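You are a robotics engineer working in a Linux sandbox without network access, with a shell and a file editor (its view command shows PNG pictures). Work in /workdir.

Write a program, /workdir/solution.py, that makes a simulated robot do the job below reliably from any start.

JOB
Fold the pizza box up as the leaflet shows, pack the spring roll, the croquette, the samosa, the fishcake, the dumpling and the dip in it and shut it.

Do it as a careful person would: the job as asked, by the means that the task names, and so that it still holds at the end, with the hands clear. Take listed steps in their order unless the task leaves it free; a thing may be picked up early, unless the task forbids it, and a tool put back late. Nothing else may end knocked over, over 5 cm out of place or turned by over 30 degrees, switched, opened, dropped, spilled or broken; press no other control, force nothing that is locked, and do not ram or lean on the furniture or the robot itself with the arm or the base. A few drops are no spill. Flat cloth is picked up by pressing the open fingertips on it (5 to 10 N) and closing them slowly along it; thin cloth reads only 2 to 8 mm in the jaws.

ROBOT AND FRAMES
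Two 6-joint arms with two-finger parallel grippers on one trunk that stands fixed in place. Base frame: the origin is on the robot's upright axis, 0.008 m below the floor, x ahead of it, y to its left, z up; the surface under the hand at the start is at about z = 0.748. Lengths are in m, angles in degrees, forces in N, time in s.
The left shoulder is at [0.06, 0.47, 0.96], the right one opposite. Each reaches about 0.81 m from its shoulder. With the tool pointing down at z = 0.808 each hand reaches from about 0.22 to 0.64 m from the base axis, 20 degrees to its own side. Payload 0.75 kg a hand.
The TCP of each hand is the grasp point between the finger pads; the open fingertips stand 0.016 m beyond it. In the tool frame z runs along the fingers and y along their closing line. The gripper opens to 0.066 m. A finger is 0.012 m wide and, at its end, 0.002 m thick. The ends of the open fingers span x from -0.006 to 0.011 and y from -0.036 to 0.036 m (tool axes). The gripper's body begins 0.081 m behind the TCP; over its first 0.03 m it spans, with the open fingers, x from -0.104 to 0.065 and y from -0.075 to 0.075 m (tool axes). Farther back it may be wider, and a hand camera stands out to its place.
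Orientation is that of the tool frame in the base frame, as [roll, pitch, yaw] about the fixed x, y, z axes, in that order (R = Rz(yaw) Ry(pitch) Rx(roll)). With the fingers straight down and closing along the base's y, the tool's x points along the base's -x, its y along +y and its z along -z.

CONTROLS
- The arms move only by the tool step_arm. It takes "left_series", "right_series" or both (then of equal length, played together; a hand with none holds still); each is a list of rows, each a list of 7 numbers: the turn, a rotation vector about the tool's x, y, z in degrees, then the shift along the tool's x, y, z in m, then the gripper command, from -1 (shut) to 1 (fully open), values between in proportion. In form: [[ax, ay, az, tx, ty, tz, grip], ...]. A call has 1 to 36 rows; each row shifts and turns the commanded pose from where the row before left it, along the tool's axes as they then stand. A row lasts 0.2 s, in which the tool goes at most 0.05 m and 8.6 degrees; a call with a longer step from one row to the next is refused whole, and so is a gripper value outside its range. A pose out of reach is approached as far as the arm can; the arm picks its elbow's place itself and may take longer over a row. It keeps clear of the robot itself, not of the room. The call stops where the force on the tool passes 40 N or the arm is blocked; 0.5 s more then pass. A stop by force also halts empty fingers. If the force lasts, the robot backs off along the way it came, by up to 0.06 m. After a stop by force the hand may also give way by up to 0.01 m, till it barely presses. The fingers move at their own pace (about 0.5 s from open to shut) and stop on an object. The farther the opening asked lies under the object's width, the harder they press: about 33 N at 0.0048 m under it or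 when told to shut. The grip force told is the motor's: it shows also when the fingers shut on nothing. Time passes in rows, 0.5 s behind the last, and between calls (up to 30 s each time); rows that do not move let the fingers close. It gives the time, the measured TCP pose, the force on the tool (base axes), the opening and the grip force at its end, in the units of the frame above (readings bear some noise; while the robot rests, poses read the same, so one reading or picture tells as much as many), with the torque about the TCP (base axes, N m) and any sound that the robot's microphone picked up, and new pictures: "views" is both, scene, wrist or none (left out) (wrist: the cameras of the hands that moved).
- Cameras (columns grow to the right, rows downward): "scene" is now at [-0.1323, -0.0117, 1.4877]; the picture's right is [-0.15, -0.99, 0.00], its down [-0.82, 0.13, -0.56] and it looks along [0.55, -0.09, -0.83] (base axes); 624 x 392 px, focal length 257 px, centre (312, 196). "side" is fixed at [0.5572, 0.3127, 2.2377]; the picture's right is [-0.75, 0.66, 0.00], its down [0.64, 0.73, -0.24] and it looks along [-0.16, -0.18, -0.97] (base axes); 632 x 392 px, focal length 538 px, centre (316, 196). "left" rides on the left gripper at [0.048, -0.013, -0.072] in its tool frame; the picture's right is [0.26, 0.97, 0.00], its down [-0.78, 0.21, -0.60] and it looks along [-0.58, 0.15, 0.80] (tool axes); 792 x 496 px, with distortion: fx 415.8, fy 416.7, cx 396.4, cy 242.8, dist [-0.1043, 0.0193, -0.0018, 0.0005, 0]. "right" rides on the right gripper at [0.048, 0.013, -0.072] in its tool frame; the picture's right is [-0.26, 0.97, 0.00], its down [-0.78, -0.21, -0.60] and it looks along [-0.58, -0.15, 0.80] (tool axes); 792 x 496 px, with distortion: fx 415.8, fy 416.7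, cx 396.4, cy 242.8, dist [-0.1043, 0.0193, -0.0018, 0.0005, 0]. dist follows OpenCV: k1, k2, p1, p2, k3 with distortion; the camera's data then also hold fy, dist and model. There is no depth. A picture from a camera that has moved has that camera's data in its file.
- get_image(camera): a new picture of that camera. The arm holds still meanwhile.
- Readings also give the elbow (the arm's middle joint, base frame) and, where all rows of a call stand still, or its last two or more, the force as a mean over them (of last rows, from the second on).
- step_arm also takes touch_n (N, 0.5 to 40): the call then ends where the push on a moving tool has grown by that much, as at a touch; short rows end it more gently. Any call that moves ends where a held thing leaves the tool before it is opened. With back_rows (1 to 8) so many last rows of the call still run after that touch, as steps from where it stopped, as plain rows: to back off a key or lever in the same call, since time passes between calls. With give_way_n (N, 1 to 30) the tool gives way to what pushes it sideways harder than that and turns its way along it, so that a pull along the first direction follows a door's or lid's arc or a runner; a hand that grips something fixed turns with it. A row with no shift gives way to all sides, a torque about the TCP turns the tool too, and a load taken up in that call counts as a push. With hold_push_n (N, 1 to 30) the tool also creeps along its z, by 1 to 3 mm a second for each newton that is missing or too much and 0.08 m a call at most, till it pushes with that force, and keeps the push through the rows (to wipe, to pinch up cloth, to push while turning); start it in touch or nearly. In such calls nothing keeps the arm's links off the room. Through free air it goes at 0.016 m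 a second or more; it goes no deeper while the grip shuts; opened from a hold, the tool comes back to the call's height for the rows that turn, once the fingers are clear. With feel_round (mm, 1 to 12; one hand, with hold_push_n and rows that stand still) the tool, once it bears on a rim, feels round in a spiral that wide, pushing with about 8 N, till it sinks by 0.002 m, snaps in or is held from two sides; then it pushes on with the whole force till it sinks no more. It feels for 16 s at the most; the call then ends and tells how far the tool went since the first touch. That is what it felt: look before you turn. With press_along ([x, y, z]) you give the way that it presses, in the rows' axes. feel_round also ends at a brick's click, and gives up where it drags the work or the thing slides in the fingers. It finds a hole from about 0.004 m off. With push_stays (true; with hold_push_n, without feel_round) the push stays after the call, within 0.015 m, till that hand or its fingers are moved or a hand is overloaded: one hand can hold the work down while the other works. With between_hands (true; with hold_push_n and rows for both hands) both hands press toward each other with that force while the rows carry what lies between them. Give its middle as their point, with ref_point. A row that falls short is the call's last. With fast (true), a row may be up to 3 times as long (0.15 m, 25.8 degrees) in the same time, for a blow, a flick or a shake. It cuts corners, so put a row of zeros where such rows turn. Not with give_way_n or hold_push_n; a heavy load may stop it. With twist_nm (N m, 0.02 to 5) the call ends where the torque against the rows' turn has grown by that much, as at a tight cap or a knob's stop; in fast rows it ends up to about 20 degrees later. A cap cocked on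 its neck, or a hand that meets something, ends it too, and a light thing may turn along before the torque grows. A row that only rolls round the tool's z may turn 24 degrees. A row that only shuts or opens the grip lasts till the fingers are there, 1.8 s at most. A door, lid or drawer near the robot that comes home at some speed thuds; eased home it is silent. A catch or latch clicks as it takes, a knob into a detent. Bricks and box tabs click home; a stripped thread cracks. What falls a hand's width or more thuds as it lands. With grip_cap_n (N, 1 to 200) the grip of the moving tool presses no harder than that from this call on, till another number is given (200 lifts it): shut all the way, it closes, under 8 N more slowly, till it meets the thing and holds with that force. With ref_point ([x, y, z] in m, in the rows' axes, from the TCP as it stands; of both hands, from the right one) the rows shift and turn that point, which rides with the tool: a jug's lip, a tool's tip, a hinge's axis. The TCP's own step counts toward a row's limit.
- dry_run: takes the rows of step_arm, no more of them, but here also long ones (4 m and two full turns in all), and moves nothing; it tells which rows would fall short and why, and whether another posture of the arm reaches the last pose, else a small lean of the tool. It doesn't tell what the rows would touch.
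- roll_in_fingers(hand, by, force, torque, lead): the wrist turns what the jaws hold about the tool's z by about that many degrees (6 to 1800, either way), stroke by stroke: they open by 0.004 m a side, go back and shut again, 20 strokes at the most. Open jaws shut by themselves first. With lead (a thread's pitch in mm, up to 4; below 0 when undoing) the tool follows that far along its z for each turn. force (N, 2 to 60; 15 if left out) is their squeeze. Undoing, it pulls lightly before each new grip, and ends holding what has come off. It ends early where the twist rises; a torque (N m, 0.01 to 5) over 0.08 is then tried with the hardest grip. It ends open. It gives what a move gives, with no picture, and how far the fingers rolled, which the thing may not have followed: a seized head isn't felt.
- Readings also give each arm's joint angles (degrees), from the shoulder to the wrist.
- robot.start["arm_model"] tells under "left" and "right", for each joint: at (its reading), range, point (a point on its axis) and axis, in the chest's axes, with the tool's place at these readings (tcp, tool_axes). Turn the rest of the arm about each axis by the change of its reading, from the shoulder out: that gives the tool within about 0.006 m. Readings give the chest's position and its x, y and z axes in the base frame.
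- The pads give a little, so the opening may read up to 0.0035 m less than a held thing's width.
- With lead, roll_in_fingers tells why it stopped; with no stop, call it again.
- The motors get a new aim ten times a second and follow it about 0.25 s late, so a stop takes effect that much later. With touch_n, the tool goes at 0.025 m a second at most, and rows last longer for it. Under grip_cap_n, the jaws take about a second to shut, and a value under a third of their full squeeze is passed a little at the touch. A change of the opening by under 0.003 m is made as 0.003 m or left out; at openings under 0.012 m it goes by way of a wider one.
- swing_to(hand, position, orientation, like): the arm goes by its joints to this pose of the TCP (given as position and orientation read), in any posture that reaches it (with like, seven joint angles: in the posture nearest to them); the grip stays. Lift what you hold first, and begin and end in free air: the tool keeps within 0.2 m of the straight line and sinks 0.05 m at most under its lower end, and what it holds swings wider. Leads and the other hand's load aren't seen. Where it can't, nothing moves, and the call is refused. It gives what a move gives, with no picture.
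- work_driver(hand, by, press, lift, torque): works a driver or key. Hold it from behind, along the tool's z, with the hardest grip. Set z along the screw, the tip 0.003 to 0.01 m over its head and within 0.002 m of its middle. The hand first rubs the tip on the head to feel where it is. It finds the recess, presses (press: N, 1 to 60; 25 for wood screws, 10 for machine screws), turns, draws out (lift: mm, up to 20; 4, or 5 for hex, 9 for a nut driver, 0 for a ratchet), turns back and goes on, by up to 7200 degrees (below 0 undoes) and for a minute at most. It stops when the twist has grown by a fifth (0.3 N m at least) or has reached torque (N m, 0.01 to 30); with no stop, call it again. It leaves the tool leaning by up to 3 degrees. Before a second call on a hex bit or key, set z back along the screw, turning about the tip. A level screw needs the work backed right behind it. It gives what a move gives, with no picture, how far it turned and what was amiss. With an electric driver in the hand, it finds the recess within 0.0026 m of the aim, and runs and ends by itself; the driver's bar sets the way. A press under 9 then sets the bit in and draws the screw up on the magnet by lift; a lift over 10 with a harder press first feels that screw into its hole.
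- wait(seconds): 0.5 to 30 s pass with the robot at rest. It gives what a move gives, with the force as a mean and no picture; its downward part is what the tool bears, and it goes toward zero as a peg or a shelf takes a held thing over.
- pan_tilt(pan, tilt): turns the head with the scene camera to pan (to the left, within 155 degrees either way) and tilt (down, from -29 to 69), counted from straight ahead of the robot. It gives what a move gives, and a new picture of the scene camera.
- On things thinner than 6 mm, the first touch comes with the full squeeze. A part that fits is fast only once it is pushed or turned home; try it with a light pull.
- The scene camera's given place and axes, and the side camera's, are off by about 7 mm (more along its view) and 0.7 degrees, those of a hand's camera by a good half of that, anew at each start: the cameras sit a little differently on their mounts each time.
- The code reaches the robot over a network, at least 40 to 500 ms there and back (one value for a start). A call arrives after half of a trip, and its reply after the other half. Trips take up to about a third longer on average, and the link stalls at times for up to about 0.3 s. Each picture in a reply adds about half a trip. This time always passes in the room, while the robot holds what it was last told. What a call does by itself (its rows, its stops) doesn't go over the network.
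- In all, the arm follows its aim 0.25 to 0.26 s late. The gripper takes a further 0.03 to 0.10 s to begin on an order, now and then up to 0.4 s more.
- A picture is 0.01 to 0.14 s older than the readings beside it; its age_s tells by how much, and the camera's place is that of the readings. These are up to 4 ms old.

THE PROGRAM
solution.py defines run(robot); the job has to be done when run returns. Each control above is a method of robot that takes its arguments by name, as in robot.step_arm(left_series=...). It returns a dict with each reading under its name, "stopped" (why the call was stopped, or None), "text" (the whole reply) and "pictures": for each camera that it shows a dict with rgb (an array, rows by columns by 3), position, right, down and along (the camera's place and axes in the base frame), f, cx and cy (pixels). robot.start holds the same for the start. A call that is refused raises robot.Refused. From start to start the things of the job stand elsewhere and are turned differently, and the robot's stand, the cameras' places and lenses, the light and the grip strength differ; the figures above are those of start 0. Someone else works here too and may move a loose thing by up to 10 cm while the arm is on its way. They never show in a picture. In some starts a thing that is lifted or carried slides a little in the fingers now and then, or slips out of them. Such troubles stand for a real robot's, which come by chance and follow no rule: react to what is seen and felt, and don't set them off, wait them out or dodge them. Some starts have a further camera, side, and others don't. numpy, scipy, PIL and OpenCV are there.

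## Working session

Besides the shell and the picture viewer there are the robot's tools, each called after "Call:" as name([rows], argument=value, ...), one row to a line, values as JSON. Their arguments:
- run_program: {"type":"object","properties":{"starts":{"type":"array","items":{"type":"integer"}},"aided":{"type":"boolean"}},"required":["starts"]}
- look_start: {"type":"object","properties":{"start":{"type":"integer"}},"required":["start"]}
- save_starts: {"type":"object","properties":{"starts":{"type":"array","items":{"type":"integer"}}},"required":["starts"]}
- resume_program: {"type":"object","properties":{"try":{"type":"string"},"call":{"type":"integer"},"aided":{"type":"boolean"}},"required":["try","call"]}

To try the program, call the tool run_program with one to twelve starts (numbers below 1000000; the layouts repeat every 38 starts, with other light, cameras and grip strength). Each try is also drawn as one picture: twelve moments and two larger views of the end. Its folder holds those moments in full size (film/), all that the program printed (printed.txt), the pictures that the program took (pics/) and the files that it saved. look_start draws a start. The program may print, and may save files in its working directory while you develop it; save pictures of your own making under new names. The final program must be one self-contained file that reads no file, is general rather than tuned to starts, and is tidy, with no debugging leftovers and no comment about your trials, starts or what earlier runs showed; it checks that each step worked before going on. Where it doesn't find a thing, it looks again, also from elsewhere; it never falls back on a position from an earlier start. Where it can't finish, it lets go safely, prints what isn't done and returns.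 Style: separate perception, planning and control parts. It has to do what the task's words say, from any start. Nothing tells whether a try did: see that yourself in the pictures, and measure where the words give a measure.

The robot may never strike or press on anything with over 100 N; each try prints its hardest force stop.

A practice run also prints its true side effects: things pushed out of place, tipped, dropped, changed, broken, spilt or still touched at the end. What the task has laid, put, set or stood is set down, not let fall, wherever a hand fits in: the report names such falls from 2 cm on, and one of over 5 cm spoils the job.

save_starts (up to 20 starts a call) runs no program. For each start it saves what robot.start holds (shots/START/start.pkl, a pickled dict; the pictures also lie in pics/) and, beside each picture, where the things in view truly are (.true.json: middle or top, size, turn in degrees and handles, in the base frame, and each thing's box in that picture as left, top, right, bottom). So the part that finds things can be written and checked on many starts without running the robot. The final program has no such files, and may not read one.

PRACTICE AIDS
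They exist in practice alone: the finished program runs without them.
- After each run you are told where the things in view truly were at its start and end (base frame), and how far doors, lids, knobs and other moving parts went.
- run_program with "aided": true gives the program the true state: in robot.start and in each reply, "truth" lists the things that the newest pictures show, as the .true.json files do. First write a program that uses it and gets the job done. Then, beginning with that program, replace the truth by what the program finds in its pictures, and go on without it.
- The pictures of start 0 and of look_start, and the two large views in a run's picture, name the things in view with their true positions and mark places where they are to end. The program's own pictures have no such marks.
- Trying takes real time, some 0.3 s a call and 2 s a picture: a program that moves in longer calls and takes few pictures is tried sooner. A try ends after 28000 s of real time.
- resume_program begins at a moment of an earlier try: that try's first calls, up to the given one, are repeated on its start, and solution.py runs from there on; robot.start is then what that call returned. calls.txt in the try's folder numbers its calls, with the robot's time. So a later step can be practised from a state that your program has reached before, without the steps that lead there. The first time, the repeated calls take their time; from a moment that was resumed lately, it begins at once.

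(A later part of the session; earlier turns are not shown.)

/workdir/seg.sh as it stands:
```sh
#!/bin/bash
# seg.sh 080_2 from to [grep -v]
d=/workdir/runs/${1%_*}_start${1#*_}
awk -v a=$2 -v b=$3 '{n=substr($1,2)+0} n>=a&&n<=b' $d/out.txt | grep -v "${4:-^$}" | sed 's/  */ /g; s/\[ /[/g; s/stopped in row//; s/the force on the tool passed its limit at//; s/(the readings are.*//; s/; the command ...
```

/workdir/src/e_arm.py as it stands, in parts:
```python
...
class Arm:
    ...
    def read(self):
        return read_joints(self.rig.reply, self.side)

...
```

```bash
cd /workdir; W=170 ./seg.sh 085_0 62 520 | head -90
```

```text
[62] look 0 box 320 195 y21.7 err 3 3 1 0.7 t0
[62] survey box 320 195 y21.7 err 3 3 1 0.7 t0 leaf 544 184 2 off [-0.9 0.3 -0.3 3. -1.2 -1.6] [-0.3 -0.6 -0. 2.2 -1.1 0. ] di6 du8 sa4 sp8 cr8 fi7
[62] CK 0 t=131 real=118
[67] look 1 box 322 194 y21.6 err 5 2 1 0.6 t0
[67] ready l[fbe,0,0,1] l[fs,0.1,9,1]
[81] [-2 g62.4 f5 F18][5 g61.2 f7 F21][13 g60.8 f6 F21][21 g60.2 f6 F20][29 g59.4 f6 F15][38 g58.0 f5 F16]
[82] snap 318 194 750 y22 t0 fbe44 F-8,4,15 g57.8
[90] look 2 box 325 192 y21.2 err 5 2 1 0.2 t0 fbe=22/22
[95] look 3 box 324 193 y21.2 err 4 3 1 0.2 t0
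[95] ready l[fs,0.1,9,1]
[112] [-2 g60.0 f12 F23][5 g59.6 f13 F22][13 g58.8 f12 F25][21 g57.6 f12 F24][29 g50.2 f4 F19][38 g46.8 f12 F18]
[113] snap 320 189 750 y21 t0 fs36 fbe37 F0,0,18 g46.8
[121] look 4 box 324 192 y21.8 err 5 3 1 0.8 t0 fs=17/17
[126] look 5 box 324 192 y21.8 err 5 3 1 0.8 t0
[126] ready l[fs,0,0,1]
[141] [-1 g56.8 f12 F15][6 g48.4 f7 F14][14 g45.6 f12 F14][22 g45.2 f12 F15][30 g45.2 f12 F17][38 g45.2 f12 F20]
[142] snap 314 188 750 y21 t0 fs58 fbe22 F-3,1,19 g44.8
[150] look 6 box 321 191 y22.1 err 4 2 1 0.1 t0 fs=32/31
[150] ready l[fs,0,0,1]
[163] [-1 g53.4 f7 F20][6 g44.4 f3 F22][14 g34.8 f2 F21][22 g32.2 f1 F17][30 g32.8 f4 F25][38 g30.8 f0 F17]
[164] snap 312 186 750 y21 t0 fbe22 F1,0,18 g30.8
[172] look 7 box 314 191 y21.4 err 4 3 1 0.4 t0 fs=54/53
[177] look 8 box 314 191 y21.4 err 4 3 1 0.4 t0
[177] ready l[fs,0,0,1]
[183] grip gap 0.0068
[184] STOPPED  10 (left hand): the held thing left the tool
[189] snap 255 167 750 y20 t0 fs26 fbe22 F0,3,1 g0.0
[196] look 9 box 277 173 y22.8 err 5 3 1 0.8 t0 fs=60/41 !fbe=0/22
[201] look 10 box 284 175 y22.5 err 12 5 1 0.5 t0 !fs=60/41 !fbe=0/22
[201] ready l[fs,-0.05,0,1]
[208] grip gap 0.004
[209] STOPPED  6 (left hand): the held thing left the tool
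[214] snap 212 152 750 y17 t0 fs25 fbe22 F-2,5,4 g0.0
[221] look 11 box 214 154 y16.6 err 3 2 1 0.6 t0 fs=39/40 !fbe=0/22
[226] look 12 box 214 153 y16.6 err 3 1 1 0.6 t0 !fbe=0/22
[226] ready l[fs,-0.04,0,1]
[238] [-1 g50.8 f1 F24][6 g40.8 f1 F18][13 g35.2 f0 F17][21 g35.2 f0 F16][28 g35.8 f2 F23][36 g35.6 f1 F21]
[239] snap 214 150 750 y16 t0 bw-2 fs102 fbe20 F-4,0,19 g35.6
[247] look 13 box 224 156 y17.5 err 4 2 1 0.5 t0 fs=59/59 !fbe=0/19
[247] MOVE l[fs,0.05,0,1] to 375 362 16
[252] look 14 box 224 157 y17.5 err 4 3 1 0.5 t0 !fbe=0/19
[270] look 15 box 363 363 y17.7 err 5 5 1 -0.3 t0 fs=62/59 !fbe=0/19
[270] ready l[fs,0.05,0,1]
[277] grip gap 0.0056
[282] snap 357 349 750 y20 t0 fs97 fbe16 F-2,2,31 g10.0
[289] look 16 box 358 353 y20.0 err 4 4 1 -0.0 t0 fs=61/59 !fbe=0/18
[289] EXC [('fold_sides', 2079), ('bends', 2006)] Setback('the far side does not stay folded')
[300] look 17 box 359 351 y20.0 err 5 2 1 0.0 t0 !fbe=0/18
[305] look 18 box 359 353 y19.9 err 5 4 1 -0.1 t0 !fbe=0/18
[305] ready l[fs,0.05,0,1]
[312] grip gap 0.004
[317] snap 361 347 750 y21 t0 fs143 ffe-14 fbe-17 F0,0,10 g2.0
[324] look 19 box 364 356 y19.8 err 4 5 1 -0.2 t0 fs=85/85
[324] MOVE l[fs,-0.05,0,-1] to 388 362 -24
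[330] look 20 box 365 356 y19.7 err 5 5 1 -0.3 t0
[342] look 21 box 388 362 y-23.7 err 6 4 1 0.3 t0 fs=85/85
[347] look 22 box 390 360 y-23.8 err 8 2 1 0.2 t0
[347] ready l[nbe,0,0,1] l[ns,-0.1,-9,1]
[361] [-1 g64.8 f9 F19][6 g64.2 f7 F16][14 g64.0 f6 F19][22 g55.8 f0 F7][30 g45.8 f0 F11][38 g35.6 f0 F5]
[362] snap 384 357 750 y-23 t0 nbe7 fs85 fbe-2 F1,1,5 g35.6
[370] look 23 box 391 357 y-23.1 err 7 2 1 -0.1 t0 nbe=7/7
[370] ready l[nbe,0,0,1] l[ns,-0.1,-9,1]
[384] [-2 g60.8 f12 F15][5 g60.4 f6 F16][13 g60.0 f5 F14][21 g58.6 f5 F11][29 g58.0 f5 F16][38 g56.4 f4 F14]
[385] snap 385 356 750 y-23 t0 nbe50 fs85 fbe-2 F1,4,13 g56.4
[393] look 24 box 393 354 y-22.2 err 8 2 1 -0.2 t0 nbe=26/26
[398] look 25 box 391 355 y-22.1 err 6 3 1 -0.1 t0
[398] ready l[ns,-0.1,-9,1]
[412] [-2 g58.2 f13 F24][5 g58.0 f12 F28][13 g57.2 f12 F27][21 g47.0 f0 F7][29 g37.8 f0 F9][38 g28.4 f0 F9]
[413] snap 387 353 750 y-23 t0 ns7 nbe27 fs85 fbe-2 F-4,1,10 g28.4
[421] look 26 box 391 353 y-24.9 err 6 1 1 0.1 t0 ns=6/7
[421] ready l[ns,-0.1,-9,1]
[437] [-1 g60.0 f13 F18][6 g59.2 f13 F22][14 g52.0 f8 F13][22 g48.2 f12 F12][30 g46.8 f13 F10][38 g46.8 f12 F8]
[438] snap 393 351 750 y-25 t0 ns43 nbe27 fs85 fbe-2 F-5,0,8 g46.6
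[446] look 27 box 400 352 y-25.2 err 6 2 1 -0.2 t0 ns=21/22
[451] look 28 box 400 352 y-25.2 err 6 2 1 -0.2 t0
[451] ready l[ns,-0.07,0,1]
[465] [-1 g54.4 f14 F16][6 g51.0 f11 F20][14 g43.8 f8 F14][22 g42.8 f13 F13][30 g40.8 f12 F9][38 g38.0 f12 F9]
[466] snap 401 350 750 y-25 t0 ns65 nbe21 fs85 fbe-2 F-4,0,10 g38.0
[474] look 29 box 409 351 y-25.2 err 6 2 1 -0.2 t0 ns=36/37
[474] ready l[ns,-0.07,0,1]
[487] [-1 g51.4 f4 F18][6 g42.0 f1 F18][14 g33.6 f0 F14][22 g33.2 f0 F13][30 g33.4 f0 F12][38 g34.2 f3 F13]
[488] snap 401 350 750 y-25 t0 bw-1 ns99 nbe19 fs85 fbe-2 F-4,-1,12 g34.0
[496] look 30 box 421 352 y-24.6 err 5 2 1 0.4 t0 ns=57/58
[501] look 31 box 422 352 y-24.6 err 6 2 1 0.4 t0
[501] ready l[ns,0,20,1]
[511] snap 415 346 750 y-25 t0 ns140 nfe-9 nbe-11 fs85 F-2,2,4 g2.0
[518] look 32 box 422 349 y-24.6 err 6 3 1 0.4 t0 ns=84/84
[518] CK 1 t=946 real=994
```

```bash
cd /workdir; for r in 085_1 085_15 085_20 085_34 085_7; do echo == $r; W=150 ./seg.sh $r 62 600 | awk '/CK 1 /{exit} {print}' | grep -B2 -A3 -E "ready .\[(fs|ns),[-0-9.]+,[-0-9]+,-?1\]" | grep -E "grip gap|snap.*(fs|ns)1[0-9][0-9]|STOPPED|EXC" ; done; cat dev/cl.py
```

```text
== 085_1
[206] grip gap 0.0073
[207] STOPPED  10 (left hand):  40 N 
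[207] EXC [('fold_sides', 2085), ('overfold', 2069), ('move', 1712), ('follow', 1689)] Setback('the left arm was  10 (left hand):  40 N 
[233] grip gap 0.0057
[238] snap 313 160 750 y20 t0 fs141 ffe-11 fbe-12 F-2,0,9 g2.1
[383] STOPPED  3 (left hand): the held thing left the tool
[404] snap 395 401 752 y6 t1 fw-3 wt3 ns104 nfe19 fs80 ffe1 F0,1,19 g38.2
[427] snap 416 406 750 y6 t0 ns140 nfe-10 nbe-9 fs80 fbe-1 F-1,0,4 g2.1
== 085_15
[215] grip gap 0.0059
[220] snap 518 204 733 y37 t0 ns141 nfe-11 nbe-13 F-2,2,9 g2.0
[378] snap 527 200 733 y40 t0 ns83 nbe-2 fs142 ffe-13 fbe-15 F0,-1,7 g2.0
== 085_20
[320] grip gap 0.0082
[325] snap 280 263 734 y-31 t1 fw-4 fs105 ffe20 F-3,2,31 g12.5
[342] grip gap 0.0051
[347] snap 283 264 733 y-33 t0 fs140 ffe-9 fbe-8 F-3,2,12 g3.1
[494] STOPPED  6 (left hand): the held thing left the tool
[527] snap 438 329 733 y7 t0 fw-2 wt2 ns100 nfe20 fs79 F-2,1,15 g41.7
[553] grip gap 0.0039
[558] snap 464 334 733 y7 t0 iw1 ns139 nfe-8 nbe-7 fs79 F-3,1,6 g2.0
== 085_34
[108] STOPPED  6 (left hand): the held thing left the tool
[202] grip gap 0.0054
[207] snap 343 41 743 y13 t0 fs142 ffe-14 fbe-17 F-2,2,8 g2.2
[421] grip gap 0.0054
[426] snap 428 190 743 y-11 t0 ns141 nfe-10 nbe-12 fs84 fbe4 F-3,2,6 g1.9
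== 085_7
[230] grip gap 0.0069
[235] snap 334 258 744 y-3 t0 iw1 fs143 ffe-16 fbe-15 F-2,0,14 g2.1
[372] snap 431 333 744 y-21 t0 ns141 nfe-10 nbe-12 fs80 F-2,1,7 g2.1
exec(open('/workdir/dev/lib.py').read())
d=rundir(sys.argv[1]); L=pickle.load(open(d+'/log.pkl','rb')); cal,w,looks=load(d+'/looks.pkl'); n0=load(d+'/ck_end.pkl')[0]-len(L)+1; a,b=int(sys.argv[2]),int(sys.argv[3])
for i in range(a,min(b+1,n0+len(L))):
    n,k,r=L[i-n0]
    if n!='step_arm': continue
    F=([l['result'][0] for l in looks if l['n']<=i and l['result']] or [looks[0]['frame']])[-1]
    for h in HANDS:
        if h+'_series' in k:
            R=np.array(k[h+'_series']); q=read_joints(r,h); H=inverse(F)@forward(h,q+cal.offsets[h]); g=r[h+'_finger_gap']; T=apply(H,[(0,g/2,0),(0,-g/2,0)])*1e3
            print(i,h[0],len(R),'%.0f,%.0f,%.1f|%.0f,%.0f,%.1f'%tuple(T.ravel()),'F%d,%d,%d'%tuple(r[h+'_wrist_force']),'g%.1f/%.0f f%.0f'%(g*1e3,(R[-1,6]+1)*33,r[h+'_finger_force']),*(q.round().astype(int) if i==a or len(sys.argv)>4 else ()),(r['stopped'] or '')[:40])
```

```bash
cd /workdir; python3 dev/cl.py 085_0 178 190; echo; python3 dev/cl.py 085_20 314 327; echo; python3 dev/cl.py 085_0 502 513
```

```text
178 l 2 165,-0,63.8|99,-1,63.5 F-5,2,0 g66.0/66 f0 -31 28 95 -3 58 38 
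179 l 3 166,-1,22.5|100,-1,22.4 F1,0,1 g66.0/66 f0 
180 l 1 165,1,18.3|99,1,18.2 F1,-1,0 g66.0/66 f0 
181 l 7 116,-1,30.1|86,-1,29.9 F6,-2,-3 g30.2/0 f0 
182 l 4 102,-2,34.7|95,-2,34.6 F0,0,2 g6.8/0 f23 
183 l 4 102,-2,34.7|95,-2,34.6 F0,0,3 g6.8/0 f23 
184 l 10 77,-2,17.3|77,-2,17.3 F0,-2,0 g0.0/0 f0 stopped in row 10 (left hand): the held 
185 l 1 77,-1,18.4|77,-1,18.4 F-2,2,2 g0.0/0 f0 
190 l 10 101,1,31.7|101,1,31.7 F-5,3,2 g0.0/0 f0 

315 l 3 99,67,62.2|165,67,61.9 F-5,1,2 g65.9/66 f0 
316 l 3 98,51,21.8|164,51,22.0 F1,0,2 g65.9/66 f0 
317 l 1 98,50,19.7|164,50,19.3 F-4,1,1 g65.9/66 f0 
318 l 7 97,49,30.8|108,49,30.9 F3,-1,0 g10.9/0 f9 
319 l 4 99,48,34.3|107,48,34.3 F3,-1,3 g8.2/0 f19 
320 l 4 99,48,34.3|107,48,34.3 F3,-1,2 g8.2/0 f19 
321 l 10 86,50,33.1|93,50,43.8 F-6,5,35 g12.9/0 f24 
326 l 10 103,48,37.0|110,48,37.5 F-2,1,12 g6.2/0 f14 
327 l 3 88,49,29.9|118,49,31.7 F0,0,1 g30.0/30 f1 

502 l 3 -161,-14,65.3|-95,-15,65.4 F1,0,2 g65.8/66 f0 -33 2 141 26 46 -120 
503 l 3 -162,-0,23.0|-96,-0,22.9 F1,0,2 g65.8/66 f0 
504 l 6 -118,1,31.1|-84,1,31.0 F-3,1,1 g34.0/0 f0 
505 l 4 -97,3,33.7|-91,3,33.8 F1,0,5 g6.2/0 f22 
506 l 4 -92,3,35.5|-90,3,35.6 F0,0,8 g2.0/0 f33 
507 l 10 -73,0,24.2|-72,0,22.5 F-5,1,7 g2.2/0 f33 
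512 l 10 -98,0,35.5|-97,0,35.4 F0,0,9 g1.8/0 f33 
513 l 3 -111,-1,35.0|-81,-1,33.7 F2,-1,1 g29.8/30 f0 
```

```bash
cd /workdir; W=150 ./seg.sh 085_20 62 565 | grep -v "^\[[0-9]*\] \[" | head -90
```

```text
[62] look 0 box 350 304 y-12.1 err -8 5 -4 0.9 t0
[62] survey box 350 304 y-12.1 err -8 5 -4 0.9 t0 leaf 561 356 -2 off [-0.5 0.6 0.2 3.2 2.2 1.3] [0.9 -0. 0.6 -0.3 -0.6 2.3] di7 cr6 fi6 sp6 du6 sa13
[62] CK 0 t=145 real=129
[62] MOVE l[0.04,0] to 300 287 -12
[67] look 1 box 349 303 y-12.1 err -9 4 -4 0.9 t0
[79] look 2 box 308 294 y-12.0 err -9 4 -4 0.0 t0
[84] look 3 box 308 293 y-12.2 err -9 3 -4 -0.2 t0
[84] ready l[ffe,0,0,-1] l[fs,-0.1,-9,1]
[102] snap 318 292 733 y-13 t0 ffe4 F0,0,10 g42.1
[110] look 4 box 309 296 y-12.6 err -9 3 -4 0.4 t0 ffe=4/8
[110] ready l[ffe,0,0,-1] l[fs,-0.1,-9,1]
[127] snap 318 296 733 y-13 t0 ffe48 F0,0,14 g55.4
[135] look 5 box 308 301 y-12.9 err -9 3 -4 0.1 t0 ffe=24/25
[140] look 6 box 307 300 y-13.0 err -10 2 -4 0.0 t0
[140] ready l[fs,-0.1,-9,1]
[155] snap 313 301 733 y-14 t0 ffe25 F1,-1,16 g22.6
[163] look 7 box 301 305 y-14.4 err -10 2 -4 0.6 t0 fs=0/1
[163] ready l[fs,-0.1,-9,1]
[178] snap 323 314 733 y-24 t0 fs28 ffe42 F-3,2,21 g45.6
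[186] look 8 box 315 321 y-22.7 err -12 1 -4 0.3 t0 fs=8/11
[186] MOVE l[0,0] to 281 262 -23
[191] look 9 box 320 324 y-22.7 err -7 4 -4 0.3 t0
[203] look 10 box 290 276 y-22.8 err -6 4 -4 0.2 t0
[208] look 11 box 285 274 y-22.9 err -11 2 -4 0.1 t0
[208] ready l[fs,-0.07,0,1]
[223] snap 294 275 733 y-24 t0 fs54 ffe25 F-3,3,22 g46.0
[231] look 12 box 284 276 y-23.8 err -11 1 -4 0.2 t0 fs=26/29
[231] ready l[fs,-0.07,0,1]
[245] snap 290 280 733 y-25 t0 fs74 ffe24 F-2,3,20 g37.8
[253] look 13 box 283 282 y-25.4 err -10 3 -4 0.6 t0 fs=41/42
[253] MOVE there is no place to which the box can be moved for the next step
[253] EXC [('fold_sides', 2080), ('pry_up', 2064), ('get_ready', 1898), ('move_box', 1961), ('find_move', 1399)] Setback('there is no place to which t
[264] look 14 box 283 285 y-25.1 err -10 6 -4 0.9 t0
[264] MOVE l[0,0] to 281 250 -25
[269] look 15 box 285 284 y-25.3 err -8 5 -4 0.7 t0
[281] look 16 box 284 254 y-25.3 err -7 4 -4 0.7 t0
[286] look 17 box 281 253 y-25.5 err -10 3 -4 0.5 t0
[286] ready l[fs,-0.07,0,1]
[301] snap 289 251 733 y-26 t0 wt1 fs94 ffe24 F0,1,18 g34.3
[309] look 18 box 279 255 y-25.8 err -9 3 -4 0.2 t0 fs=53/54
[314] look 19 box 279 256 y-25.6 err -9 4 -4 0.4 t0
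[314] ready l[fs,0.05,20,-1]
[320] grip gap 0.0082
[325] snap 280 263 734 y-31 t1 fw-4 fs105 ffe20 F-3,2,31 g12.5
[332] look 20 box 270 269 y-31.1 err -7 3 -4 0.9 t0 fs=63/61 !ffe=0/20
[337] look 21 box 271 270 y-31.1 err -6 4 -4 0.9 t0 !ffe=0/20
[337] ready l[fs,0,20,-1]
[342] grip gap 0.0051
[347] snap 283 264 733 y-33 t0 fs140 ffe-9 fbe-8 F-3,2,12 g3.1
[354] look 22 box 272 267 y-31.9 err -8 5 -4 0.1 t0 fs=80/80
[354] MOVE l[fs,0.05,30,-1] to 413 325 8
[359] look 23 box 272 267 y-31.8 err -8 5 -4 0.2 t0
[373] look 24 box 418 322 y8.7 err -6 4 -4 0.7 t0 fs=83/80
[378] look 25 box 416 321 y8.7 err -8 3 -4 0.7 t0
[378] ready l[nfe,0,0,-1] l[ns,0.1,9,-1]
[394] snap 424 318 733 y8 t0 nfe40 fs80 F2,-3,11 g56.2
[402] look 26 box 416 324 y8.1 err -8 4 -4 0.1 t0 nfe=19/20
[407] look 27 box 416 322 y8.2 err -8 2 -4 0.2 t0
[407] ready l[ns,0.1,9,-1]
[422] snap 425 321 733 y8 t0 ns6 nfe20 fs80 F-3,2,10 g30.8
[430] look 28 box 421 323 y7.9 err -7 3 -4 -0.1 t0 ns=4/6
[430] ready l[ns,0.1,9,-1]
[445] snap 426 325 733 y10 t0 ns35 nfe35 fs80 ffe2 F-4,-1,12 g45.6
[453] look 29 box 423 331 y10.4 err -4 3 -4 0.4 t0 ns=3/16
[453] ready l[ns,0.1,9,-1]
[468] snap 432 330 733 y10 t0 ns56 nfe21 fs80 ffe2 F-6,1,16 g42.1
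[476] look 30 box 433 336 y10.1 err 1 5 -4 0.1 t0 ns=10/30
[481] look 31 box 431 335 y10.0 err -1 4 -4 -0.0 t0 !ns=10/30
[481] ready l[ns,0.04,0,-1]
[494] STOPPED  6 (left hand): the held thing left the tool
[497] snap 439 332 733 y9 t0 nfe21 fs79 F2,-3,3 g26.1
[505] look 32 FAIL the near side was not seen clearly box 431 335 y10.0 err -10 5 -4 3.0 t0 ns=10/51
[509] look 33 box 433 335 y7.6 err -8 5 -4 0.6 t0 ns=49/51
[514] look 34 box 435 334 y7.5 err -6 4 -4 0.5 t0
[514] ready l[ns,0.04,0,-1]
[527] snap 438 329 733 y7 t0 fw-2 wt2 ns100 nfe20 fs79 F-2,1,15 g41.7
[535] look 35 FAIL the near side was not seen clearly box 435 334 y7.5 err -24 1 -4 0.5 t0 ns=49/58
[539] look 36 box 451 339 y7.5 err -8 6 -4 0.5 t0 ns=57/58
[545] look 37 box 452 338 y7.6 err -7 5 -4 0.6 t0
[545] ready l[ns,0,0,-1]
[553] grip gap 0.0039
[558] snap 464 334 733 y7 t0 iw1 ns139 nfe-8 nbe-7 fs79 F-3,1,6 g2.0
[565] look 38 box 456 336 y7.2 err -8 3 -4 0.2 t0 ns=82/83
[565] CK 1 t=1080 real=1107
[565] MOVE l[ns,-0.05,0,-1] to 369 300 -8
```

```bash
cd /workdir; cat dev/ed.py; python3 - <<'E'
exec(open('dev/ed.py').read())
import inspect
E
sed -n 1,420p src/c_see.py
```

```text
import sys,glob
def rep(old,new,count=1):
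    hits=[f for f in glob.glob('/workdir/src/*.py') if old in open(f).read()]
    assert len(hits)==1,(old[:70],hits); s=open(hits[0]).read(); assert count==0 or s.count(old)==count,(old[:70],s.count(old)); open(hits[0],'w').write(s.replace(old,new))
def span(a,b,new):
    hits=[f for f in glob.glob('/workdir/src/*.py') if a in open(f).read()]
    assert len(hits)==1,(a,hits); s=open(hits[0]).read(); assert s.count(a)==1,a; i=s.index(a); j=s.index(b,i+len(a)) if b else len(s); open(hits[0],'w').write(s[:i]+new+s[j:])
# ===========================================================================
# Perception: pictures
# ===========================================================================

CAMERAS = (*HANDS, "scene")
CARD_WARMTH = 0.31  # logarithm of the card's red over blue, against the table's
NOT_CARD = np.array([-2.75, 0, 3.75])  # colour weights that give 0 on card, however lit, and 1 on the table
BRIGHT = np.full(3, 2 / 3)
FIELD = at_height(list(product(np.arange(-1.3, 1.3, 0.016), np.arange(-0.85, 0.85, 0.016))), 1)  # rays through a picture
Edges = namedtuple("Edges", "parts points pixels normals weights")


class Calibration:
    """What has been learnt about the arms and the cameras."""

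    def __init__(self):
        self.offsets = {side: np.zeros(6) for side in HANDS}  # true joint angles less the read ones
        self.mounts = {camera: np.zeros(6) for camera in CAMERAS}  # steps from the nominal camera poses
        self.gains = {camera: np.ones(3) for camera in CAMERAS}  # colour gains that make the table grey


class View:
    """A picture with the stance that the robot had for it."""

    def __init__(self, reply, camera, calibration):
        self.camera, self.calibration, self.picture = camera, calibration, reply["pictures"][camera]
        self.joints = {side: read_joints(reply, side) for side in HANDS}
        self.gaps = {side: reply[f"{side}_finger_gap"] for side in HANDS}
        self.hidden = self.robot_mask()
        colour = cv2.GaussianBlur(self.picture["rgb"].astype(np.float32), (0, 0), 1.0) + 3
        self.colour = colour / np.percentile(colour[..., 0][~self.hidden], 80)

    @property
    def eye(self):
        """The camera's pose by the present calibration."""
        if self.camera in HANDS:
            side = self.camera
            nominal = forward(side, self.joints[side] + self.calibration.offsets[side]) @ CAMERA_MOUNT[side]
        else:
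            nominal = shift(*self.picture["position"]) @ axes(self.picture["along"], np.array(self.picture["right"]))
        return nominal @ step_pose(self.calibration.mounts[self.camera])

    def project(self, points, eye):
        lens = self.picture
        x, y, z = np.moveaxis((points - place(eye)) @ eye[:3, :3], -1, 0)
        x, y = x / np.maximum(z, 0.002), y / np.maximum(z, 0.002)
        if lens.get("dist") is not None:
            k1, k2, p1, p2, k3 = lens["dist"]
            r2 = np.minimum(x * x + y * y, 4)
            gain = 1 + r2 * (k1 + r2 * (k2 + r2 * k3)) + 2 * np.clip(p1 * y + p2 * x, -0.1, 0.1)
            x, y = x * gain + p2 * r2, y * gain + p1 * r2
        return np.stack([lens["f"] * x + lens["cx"], lens.get("fy", lens["f"]) * y + lens["cy"]], -1)

    def pixels_a_metre(self, points, eye):
        return self.picture["f"] / np.maximum((points - place(eye)) @ eye[:3, 2], 0.04)

    def robot_mask(self):
        mask, eye = np.zeros(self.picture["rgb"].shape[:2], np.uint8), self.eye
        far = apply(eye, 2 * FIELD)
        for pixel in self.project(far[depth_behind(ROBOT_BODY, place(eye), far) < 0], eye).astype(int).tolist():
            cv2.circle(mask, pixel, 6, 1, -1)
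        for side in HANDS:
            if side == self.camera:
                sections = ((0.002, 0.006, 0.004), (-0.03, 0.016, 0.012), (-0.045, 0.023, 0.021), (-0.062, 0.031, 0.03))
                finger = np.array([(x, self.gaps[side] / 2 + y, z) for z, half, thick in sections
                                   for x in (-half, half) for y in (-0.002, thick)])
                mount = CAMERA_MOUNT[side] @ step_pose(self.calibration.mounts[side])
                for s in 1, -1:
                    cv2.fillConvexPoly(mask, cv2.convexHull(np.int32(self.project(finger * (1, s, 1), mount))), 1)
            else:
                balls = arm_balls(side, self.joints[side] + self.calibration.offsets[side], self.gaps[side])
                radii = (BALL_RADII + 0.006) * self.pixels_a_metre(balls, eye)
                ahead = (balls - place(eye)) @ eye[:3, 2] > 0.03
                for middle, radius in zip(self.project(balls, eye)[ahead], radii[ahead]):
                    cv2.circle(mask, middle.astype(int).tolist(), int(radius), 1, -1)
        return mask > 0

    @cached_property
    def open_colour(self):
        return np.where(self.hidden[..., None], np.nan, self.colour).astype(np.float32)

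    def colours(self, pixels):
        """Colours at pixels, the lit table being about (1, 1, 1); NaN on the robot and outside the picture."""
        grid = np.float32(np.clip(pixels, -9, 9999)).reshape(-1, pixels.shape[-2], 2)
        found = cv2.remap(self.open_colour, grid, None, cv2.INTER_LINEAR, borderValue=(np.nan,) * 3)
        return found.reshape(*pixels.shape[:-1], 3) * self.calibration.gains[self.camera]

    def across(self, points, along, outward, eye):
        """Pixels of points on an edge, and the picture's direction straight out across the edge."""
        pixels = self.project(points, eye)
        normals = unit((self.project(points + 1e-4 * along, eye) - pixels)[..., ::-1] * (1, -1))
        out = np.sum(normals * (self.project(points + 1e-4 * outward, eye) - pixels), -1, keepdims=True)
        return pixels, np.where(out < 0, -normals, normals)


def warmth(colours):
    return np.log(colours[..., 0] / colours[..., 2])


def strongest_rise(profiles, steps, reach, either_way=False):
    """Where along each profile (sampled at the steps, in pixels) it rises most within reach, and by how much."""
    rise, steps = profiles[:, 8:] - profiles[:, :-8], steps[4:-4]
    rise = np.nan_to_num(np.where(either_way, abs(rise), rise))
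    best = (rise * np.maximum(1 - (steps / (reach + 2)) ** 4, 0)).argmax(1)
    strength = rise[np.arange(len(rise)), best]
    share = np.maximum(rise - 0.7 * strength[:, None], 0) * (abs(steps - steps[best, None]) < 3.5)
    return share @ steps / (share.sum(1) + 1e-9), strength


# ===========================================================================
# Perception: finding things in views from above
# ===========================================================================

class Grid:
    """Level cells over a part of the table."""

    def __init__(self, low, high, cell):
        self.low, self.cell = np.asarray(low, float), cell
        self.xy = np.stack(np.meshgrid(*[np.arange(a, b, cell) for a, b in zip(low, high)], indexing="ij"), -1)

    def cells(self, points):
        return (points[..., :2] - self.low) / self.cell

    def colours(self, views, z, solids=()):
        """The median of what the views show at the height z; NaN where none shows it."""
        points = at_height(self.xy.reshape(-1, 2), z)
        layers = []
        for view in views:
            pixels = view.project(points, view.eye)
            pixels[depth_behind([*ROBOT_BODY, *solids], place(view.eye), points) < 0] = -9
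            layers.append(view.colours(pixels.reshape(self.xy.shape)))
        layers = np.array(layers)
        order = np.argsort(layers.sum(-1, keepdims=True), 0)
        middle = np.take_along_axis(order, np.isfinite(layers[..., :1]).sum(0, keepdims=True) // 2, 0)
        return np.take_along_axis(layers, middle, 0)[0]

    def search(self, layers, band, yaws, spread=(0, 0), bonus=0):
        """Where a pattern fits best: score, x, y and yaw.

        Each layer gives outlines, a map of what belongs inside them and one of what belongs in a band round them.
        Seen aslant, the top and the foot of a rounded thing stand off its outline by the spread.
        """
        size = max(np.linalg.norm(outline, axis=1).max() for outlines, _, _ in layers for outline in outlines)
        half = int((size + band + np.linalg.norm(spread)) / self.cell) + 1
        found = []
        for yaw in yaws:
            score = np.zeros(self.xy.shape[:2]) + bonus
            for outlines, inside, outside in layers:
                turned = [outline @ turn(Z, -yaw)[:2, :2] for outline in outlines]
                shape = filled([np.vstack([rim, 0.7 * rim + spread, 0.7 * rim - spread]) / self.cell + half for rim in turned],
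                               (2 * half + 1,) * 2)
                ring = (distance_transform_edt(~shape) * self.cell < band) & ~shape
                for values, mask in (inside, shape), (outside, ring):
                    score += cv2.filter2D(np.float32(np.nan_to_num(values)), -1, np.float32(mask / mask.sum()),
                                          borderType=cv2.BORDER_CONSTANT) / (2 * len(layers))
            best = cv2.GaussianBlur(score, (0, 0), 0.002 / self.cell).argmax()
            found.append((score.flat[best], *self.xy.reshape(-1, 2)[best], yaw))
        return max(found)


def filled(polygons, shape):
    mask = np.zeros(shape, np.uint8)
    for polygon in polygons:
        cv2.fillConvexPoly(mask, cv2.convexHull(np.int32(np.round(polygon[:, ::-1] * 16))), 1, shift=4)
    return mask > 0


def likeness(value, wanted, within):
    """1 near the wanted value, 0 at the given distance from it, -1 far off."""
    return np.clip(2.5 * (1 - abs(value - wanted) / within), -1, 1)


TABLE_GRID = Grid((0.0, -0.7), (1.0, 0.95), 0.004)
TABLE_GUESS = 0.742


def learn_table_colour(views, world=None):
    """Sets each camera's gains by the table round the blank or, before that is found, by the brightest ground."""
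    if world is None:
        points = at_height(Grid((0.25, -0.3), (0.55, 0.6), 0.01).xy.reshape(-1, 2), TABLE_GUESS)
    else:
        outlines = [TABLE_GRID.cells(apply(world.box.frame, at_height(panel.outline, 0))) for panel in PANELS.values()]
        away = distance_transform_edt(~filled(outlines, TABLE_GRID.xy.shape[:2])) * TABLE_GRID.cell
        points = at_height(TABLE_GRID.xy[(away > 0.012) & (away < 0.04)], world.table_height)
    for camera in CAMERAS:
        colours = np.vstack([view.colours(view.project(points, view.eye)) for view in views if view.camera == camera])
        colours = colours[np.isfinite(colours[:, 0])]
        if len(colours) > 50:
            colours = colours[colours[:, 2] >= np.percentile(colours[:, 2], 85 if world is None else 40)]
            views[0].calibration.gains[camera] *= np.median(colours[:, :1] / colours, axis=0)


def find_things(views, table_height):
    """Finds the flat blank, the board and the leaflet."""
    def found(name, layers, yaws):
        score, x, y, yaw = TABLE_GRID.search(layers, 0.028, yaws)
        if score < 0.33:
            raise Setback(f"the {name} was not found")
        return flat_pose(x, y, table_height, yaw)

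    colours = TABLE_GRID.colours(views, table_height + 0.005)
    card = likeness(warmth(colours), CARD_WARMTH + 0.06, 0.22)
    box = found("blank", [([panel.outline for panel in PANELS.values()], card, -card)], range(-90, 91, 2))
    slate = np.minimum(likeness(warmth(colours), -0.4, 0.22), likeness(colours[..., 2], 0.55, 0.35))
    board = found("board", [([BOARD_OUTLINE], slate, likeness(warmth(colours), 0.1, 0.25))], range(0, 180, 3))
    layers = []
    for outline in LEAFLET_PICTURES:
        middle = apply(LEAFLET_FACE, at_height(outline, 0)).mean(0)
        warm = warmth(TABLE_GRID.colours(views, table_height + middle[2]))
        layers.append(([circle(0.03) + middle[:2]], likeness(warm, 0.5, 0.35), likeness(warm, -0.1, 0.22)))
    return World(Box(box @ shift(z=CARD / 2)), board, found("leaflet", layers, range(-60, 61, 2)))


def map_table(views, world):
    """For each cell, how far it lies within the table, and how far from the other things that lie there."""
    def depth_within(mask):
        return (distance_transform_edt(mask) - distance_transform_edt(~mask)) * TABLE_GRID.cell

    def smoothed(mask):
        return cv2.medianBlur(np.uint8(mask), 7) > 0

    colours = TABLE_GRID.colours(views, world.table_height, [LEAFLET.at(world.leaflet)])
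    outlines = [(world.box.frame, panel.outline) for panel in PANELS.values()]
    outlines += [(world.board, BOARD_OUTLINE), (world.leaflet, rectangle(0.12, 0.23) + (0.1, 0))]
    known = filled([TABLE_GRID.cells(apply(frame, at_height(outline, 0))) for frame, outline in outlines], colours.shape[:2])
    gaudy = smoothed((warmth(colours) > 0.6) | (colours[..., 0] > 1.3 * colours[..., 1])) & (depth_within(known) < -0.03)
    pieces, _ = label(smoothed(known | ((warmth(colours) > -0.09) & (colours[..., 0] > 0.45))) & ~gaudy)
    ground = pieces == pieces[tuple(TABLE_GRID.cells(place(world.box.frame)).astype(int))]
    before_edge = (np.cumsum(ground, 0) == 0) & ground.any(0)
    return np.array([depth_within(ground), depth_within((ground | before_edge) & ~gaudy)])


def roundness(colours, radius):
    """How well the edges at the radius (in cells) round each cell follow a circle, from -1 to 1."""
    def twice_turned(vectors, faint):
        return vectors ** 2 / (abs(vectors) ** 2 + faint ** 2)

    down, across = np.gradient(cv2.GaussianBlur(np.log(colours[..., 1]), (0, 0), 0.8))
    edges = twice_turned(np.nan_to_num(down + 1j * across), 0.012)
    steps = np.arange(-int(radius) - 2, int(radius) + 3)
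    spokes = steps[:, None] + 1j * steps
    ring = np.maximum(2 - abs(abs(spokes) - radius), 0)
    return fftconvolve(edges, twice_turned(spokes.conj(), 0.1) * ring / ring.sum(), "same").real


def food_cues(colours, food, cell):
    """Maps of what speaks for the food's inside, for its surroundings and, as white hardly stands out, for its rim."""
    warm, red = warmth(colours), np.log(colours[..., 0] / colours[..., 1])
    if food.tint[0] > CARD_WARMTH:
        kind = np.minimum(likeness(warm, 1.2, 0.62), likeness(red / np.maximum(warm, 0.1), 0.37, 0.2))
        hue = likeness(red / np.maximum(warm, 0.1), food.tint[1] / food.tint[0], 0.08)
        return np.minimum(kind, 0.75 + 0.25 * hue), -kind, np.zeros(kind.shape)
    kind = np.minimum(likeness(warm, 0, 0.28), likeness(colours[..., 0], 1.4, 0.9))
    hue = likeness(2 * red - warm, 2 * food.tint[1] - food.tint[0], 0.1)
    return np.minimum(kind, 0.75 + 0.25 * hue), 0.3 * (kind < 0), roundness(colours, food.outline.max() / cell) - 0.6


def find_foods(views, names, middle, reach, height, solids=()):
    """Finds those of the foods that stand at the given height within reach of a place; their frames by name."""
    grid = Grid(middle[:2] - reach - 0.05, middle[:2] + reach + 0.05, 0.0015)
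    taken, found = np.zeros(grid.xy.shape[:2], bool), {}
    eyes = np.array([place(view.eye) - height * Z for view in views])
    steepness = (1 + (cdist(eyes[:, :2], grid.xy.reshape(-1, 2)) / eyes[:, 2:]) ** 2).reshape(-1, 1, *taken.shape) ** -4

    @cache
    def cues(name):
        food = FOODS[name]
        maps = np.array([food_cues(grid.colours([view], height + food.height * food.widest, solids), food, grid.cell)
                         for view in views])
        weights = steepness * np.isfinite(maps[:, :1])
        return *np.nansum(weights * maps[:, :2], 0) / (weights.sum(0) + 1e-6), maps[:, 2].max(0)

    def search(name):
        food, (inside, outside, rim) = FOODS[name], cues(name)
        spread = 0.85 * food.height * (1 - food.widest) * np.mean((middle - eyes)[:, :2] / eyes[:, 2:], 0)
        layer = [food.outline], np.where(taken, -1, inside), np.where(taken, 0.3, outside)
        return grid.search([layer], 0.007, range(0, food.period, 12 if reach else 3), spread, rim), name

    while len(found) < len(names):
        (score, x, y, yaw), name = max(search(name) for name in names if name not in found)
        SCORES[name]=score #DBG
        if score < 0.45:
            break
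        found[name] = flat_pose(x, y, height, yaw)
        taken |= filled([grid.cells(apply(found[name], at_height(1.1 * FOODS[name].outline, 0)))], taken.shape)
    return found


SCORES={} #DBG
# ===========================================================================
# Perception: fitting the models to the edges in the pictures
# ===========================================================================

PARTS = [*PANELS, "board", "leaflet"]


def part_rims():
    """Points round all flat parts: their part, place, outward direction and half thickness."""
    shapes = [(name, panel.outline, 0.006, CARD / 2) for name, panel in PANELS.items()]
    shapes += [("board", BOARD_OUTLINE, 0.012, BOARD_HEIGHT / 2)]
    shapes += [("leaflet", outline, 0.012, 0.0) for outline in LEAFLET_PICTURES]
    rows = [(PARTS.index(name), point, outward, half)
            for name, outline, spacing, half in shapes for point, outward in zip(*rim_of(outline, spacing))]
    return [np.array(column) for column in zip(*rows)]


RIM_PARTS, RIM_POINTS, RIM_OUTWARD, RIM_HALF = part_rims()


def part_frames(world):
    return np.concatenate([world.box.frames, [world.board @ shift(z=BOARD_HEIGHT / 2), world.leaflet @ LEAFLET_FACE]])


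def moved(frames, points, share=1):
    """Takes each point by its own frame to the base frame; with a share of 0, each direction."""
    return np.einsum("...ij,...j->...i", frames[..., :3, :3], points) + share * place(frames)


def match_edges(view, eye, world, names, metres, pixels):
    """Finds the outlines of the named parts in a view, within the given metres plus pixels of where they are expected.

    All points of the outline that should show are returned; those that were not found have no weight.
    """
    chosen = np.isin(RIM_PARTS, [PARTS.index(name) for name in names])
    parts, points, outward = RIM_PARTS[chosen], RIM_POINTS[chosen], RIM_OUTWARD[chosen]
    frames, origin = part_frames(world)[parts], place(eye)
    sight = moved(inverse(frames), origin) - points
    points = points - np.sign(sight[:, 2:] * np.sum(sight * outward, 1, keepdims=True)) * RIM_HALF[chosen, None] * Z
    along, spots = moved(frames, np.cross(Z, outward), 0), moved(frames, points)
    beside = unit(np.cross(along, spots - origin))
    beside *= np.sign(np.sum(beside * moved(frames, outward + np.sign(points * Z), 0), 1, keepdims=True))
    behind = depth_behind(world.box.solids, origin, spots + 0.003 * beside)
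    on_card = np.isfinite(np.minimum(behind, depth_behind(world.box.solids, origin, spots + 0.008 * beside)))
    middles, normals = view.across(spots, along, beside, eye)
    shown = depth_behind([*world.box.solids, *ROBOT_BODY, LEAFLET.at(world.leaflet)], origin, spots) > -0.003
    shown &= np.isfinite(view.colours(middles[:, None] + normals[:, None] * [[-3], [3]])).all((1, 2))
    shown &= ~on_card | (np.isfinite(behind) & (behind > 0.015))
    if not shown.any():
        return Edges(parts[:0], points[:0], middles[:0], normals[:0], np.zeros(0))
    parts, points, middles, normals, on_card = parts[shown], points[shown], middles[shown], normals[shown], on_card[shown]
    reach = pixels + metres * view.pixels_a_metre(spots[shown], eye)[:, None]
    steps = np.arange(-int(reach.max()) - 5, int(reach.max()) + 5.1, 0.5)
    colours = view.colours(middles[:, None] + normals[:, None] * steps[:, None])
    mix = np.where((on_card | (parts == PARTS.index("board")))[:, None], BRIGHT, NOT_CARD)
    offsets, strength = strongest_rise(np.einsum("nsc,nc->ns", colours, mix), steps, reach, on_card[:, None])
    return Edges(parts, points, middles + normals * offsets[:, None], normals,
                 (strength > 0.22) * np.where(on_card, 0.5, 1.0))


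def misfit(view, eye, frames, edges):
    """Pixels by which each edge point is off."""
    return np.sum((view.project(moved(frames[edges.parts], edges.points), eye) - edges.pixels) * edges.normals, 1)


def softened(errors, scale):
    """Lets errors beyond the scale count for ever less."""
    return np.sign(errors) * np.sqrt(np.log1p((errors / scale) ** 2))


MOUNT_SPREAD = np.array([0.3, 0.3, 0.3, 0.004, 0.004, 0.004])
OFFSET_SPREAD = np.array([0.8, 0.6, 0.8, 2.5, 2.5, 2.5])


def match_fingers(views):
    """Finds the open fingers' edges in the views of one hand, and by them how its camera sits."""
    view, rows = views[0], []
    for s in 1, -1:
        for start, end, count in (((-0.0039, 0, 0), (0.0038, 0, 0), 6),
                                  ((-0.00545, 0.0001, -0.002), (-0.01315, 0.0018, -0.03), 8),
                                  ((0.0054, 0.0027, -0.002), (0.01215, 0.00655, -0.025), 8)):
            line = np.linspace(start, end, count)
            rows += [np.multiply((p + Y * FULL_GAP / 2, unit(line[-1] - line[0]), p - (0, 0.002, -0.015)), (1, s, 1))
                     for p in line]
    points, along, outward = np.moveaxis(rows, 1, 0)
    light = np.sqrt(np.mean([other.colour.mean(2) for other in views], axis=0))
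    mount = np.zeros(6)

    def eye(step):
        return CAMERA_MOUNT[view.camera] @ step_pose(step)

    for reach in 35, 20, 8, 4, 3:
        middles, normals = view.across(points, along, outward, eye(mount))
        steps = np.arange(-reach - 5, reach + 5.1, 0.5)
        lines = middles[:, None] + normals[:, None] * steps[:, None]
        offsets, _ = strongest_rise(map_coordinates(light, [lines[..., 1], lines[..., 0]], order=1), steps, reach)
        edges = Edges(np.zeros(len(points), int), points, middles + normals * offsets[:, None], normals, 1)
        mount = least_squares(lambda step: np.r_[softened(misfit(view, eye(step), SAME[None], edges), reach / 3),
                                                 step / MOUNT_SPREAD], mount, x_scale=MOUNT_SPREAD).x
    view.calibration.mounts[view.camera] = mount
    return edges


def calibrate(views, fingers, world, reaches):
    """Fits the joints' offsets, the cameras' mounts and the things' places to all views together."""
    calibration = views[0].calibration
    spread = np.r_[np.tile(OFFSET_SPREAD, 2), np.tile(MOUNT_SPREAD, 2), 2 * MOUNT_SPREAD,
                   np.tile([0.05, 0.05, 10], 3), 0.02]

    def adopt(x):
        calibration.offsets = dict(zip(HANDS, x[:12].reshape(2, 6)))
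        calibration.mounts = dict(zip(CAMERAS, x[12:30].reshape(3, 6)))
        box, board, leaflet = [frame @ flat_pose(dx, dy, x[39], yaw) for frame, (dx, dy, yaw)
                               in zip((world.box.frame, world.board, world.leaflet), x[30:39].reshape(3, 3))]
        return World(Box(box), board, leaflet)

    def errors(x):
        frames, parts = part_frames(adopt(x)), [x / spread]
        for view, edges in zip(views, matches):
            off = softened(misfit(view, view.eye, frames, edges), reach / 3) * reach / 3
            parts.append(off * edges.weights * (4 if view.camera == "scene" else 2) / np.sqrt(len(off) + 20))
        for side in HANDS:
            view = next(view for view in views if view.camera == side)
            eye = CAMERA_MOUNT[side] @ step_pose(calibration.mounts[side])
            parts.append(softened(misfit(view, eye, SAME[None], fingers[side]), 2))
        return np.concatenate(parts)

    for reach in reaches:
        matches = [match_edges(view, view.eye, world, PARTS, 0, reach / (3 if view.camera == "scene" else 1))
                   for view in views]
        start = np.concatenate([*calibration.offsets.values(), *calibration.mounts.values(), np.zeros(10)])
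```

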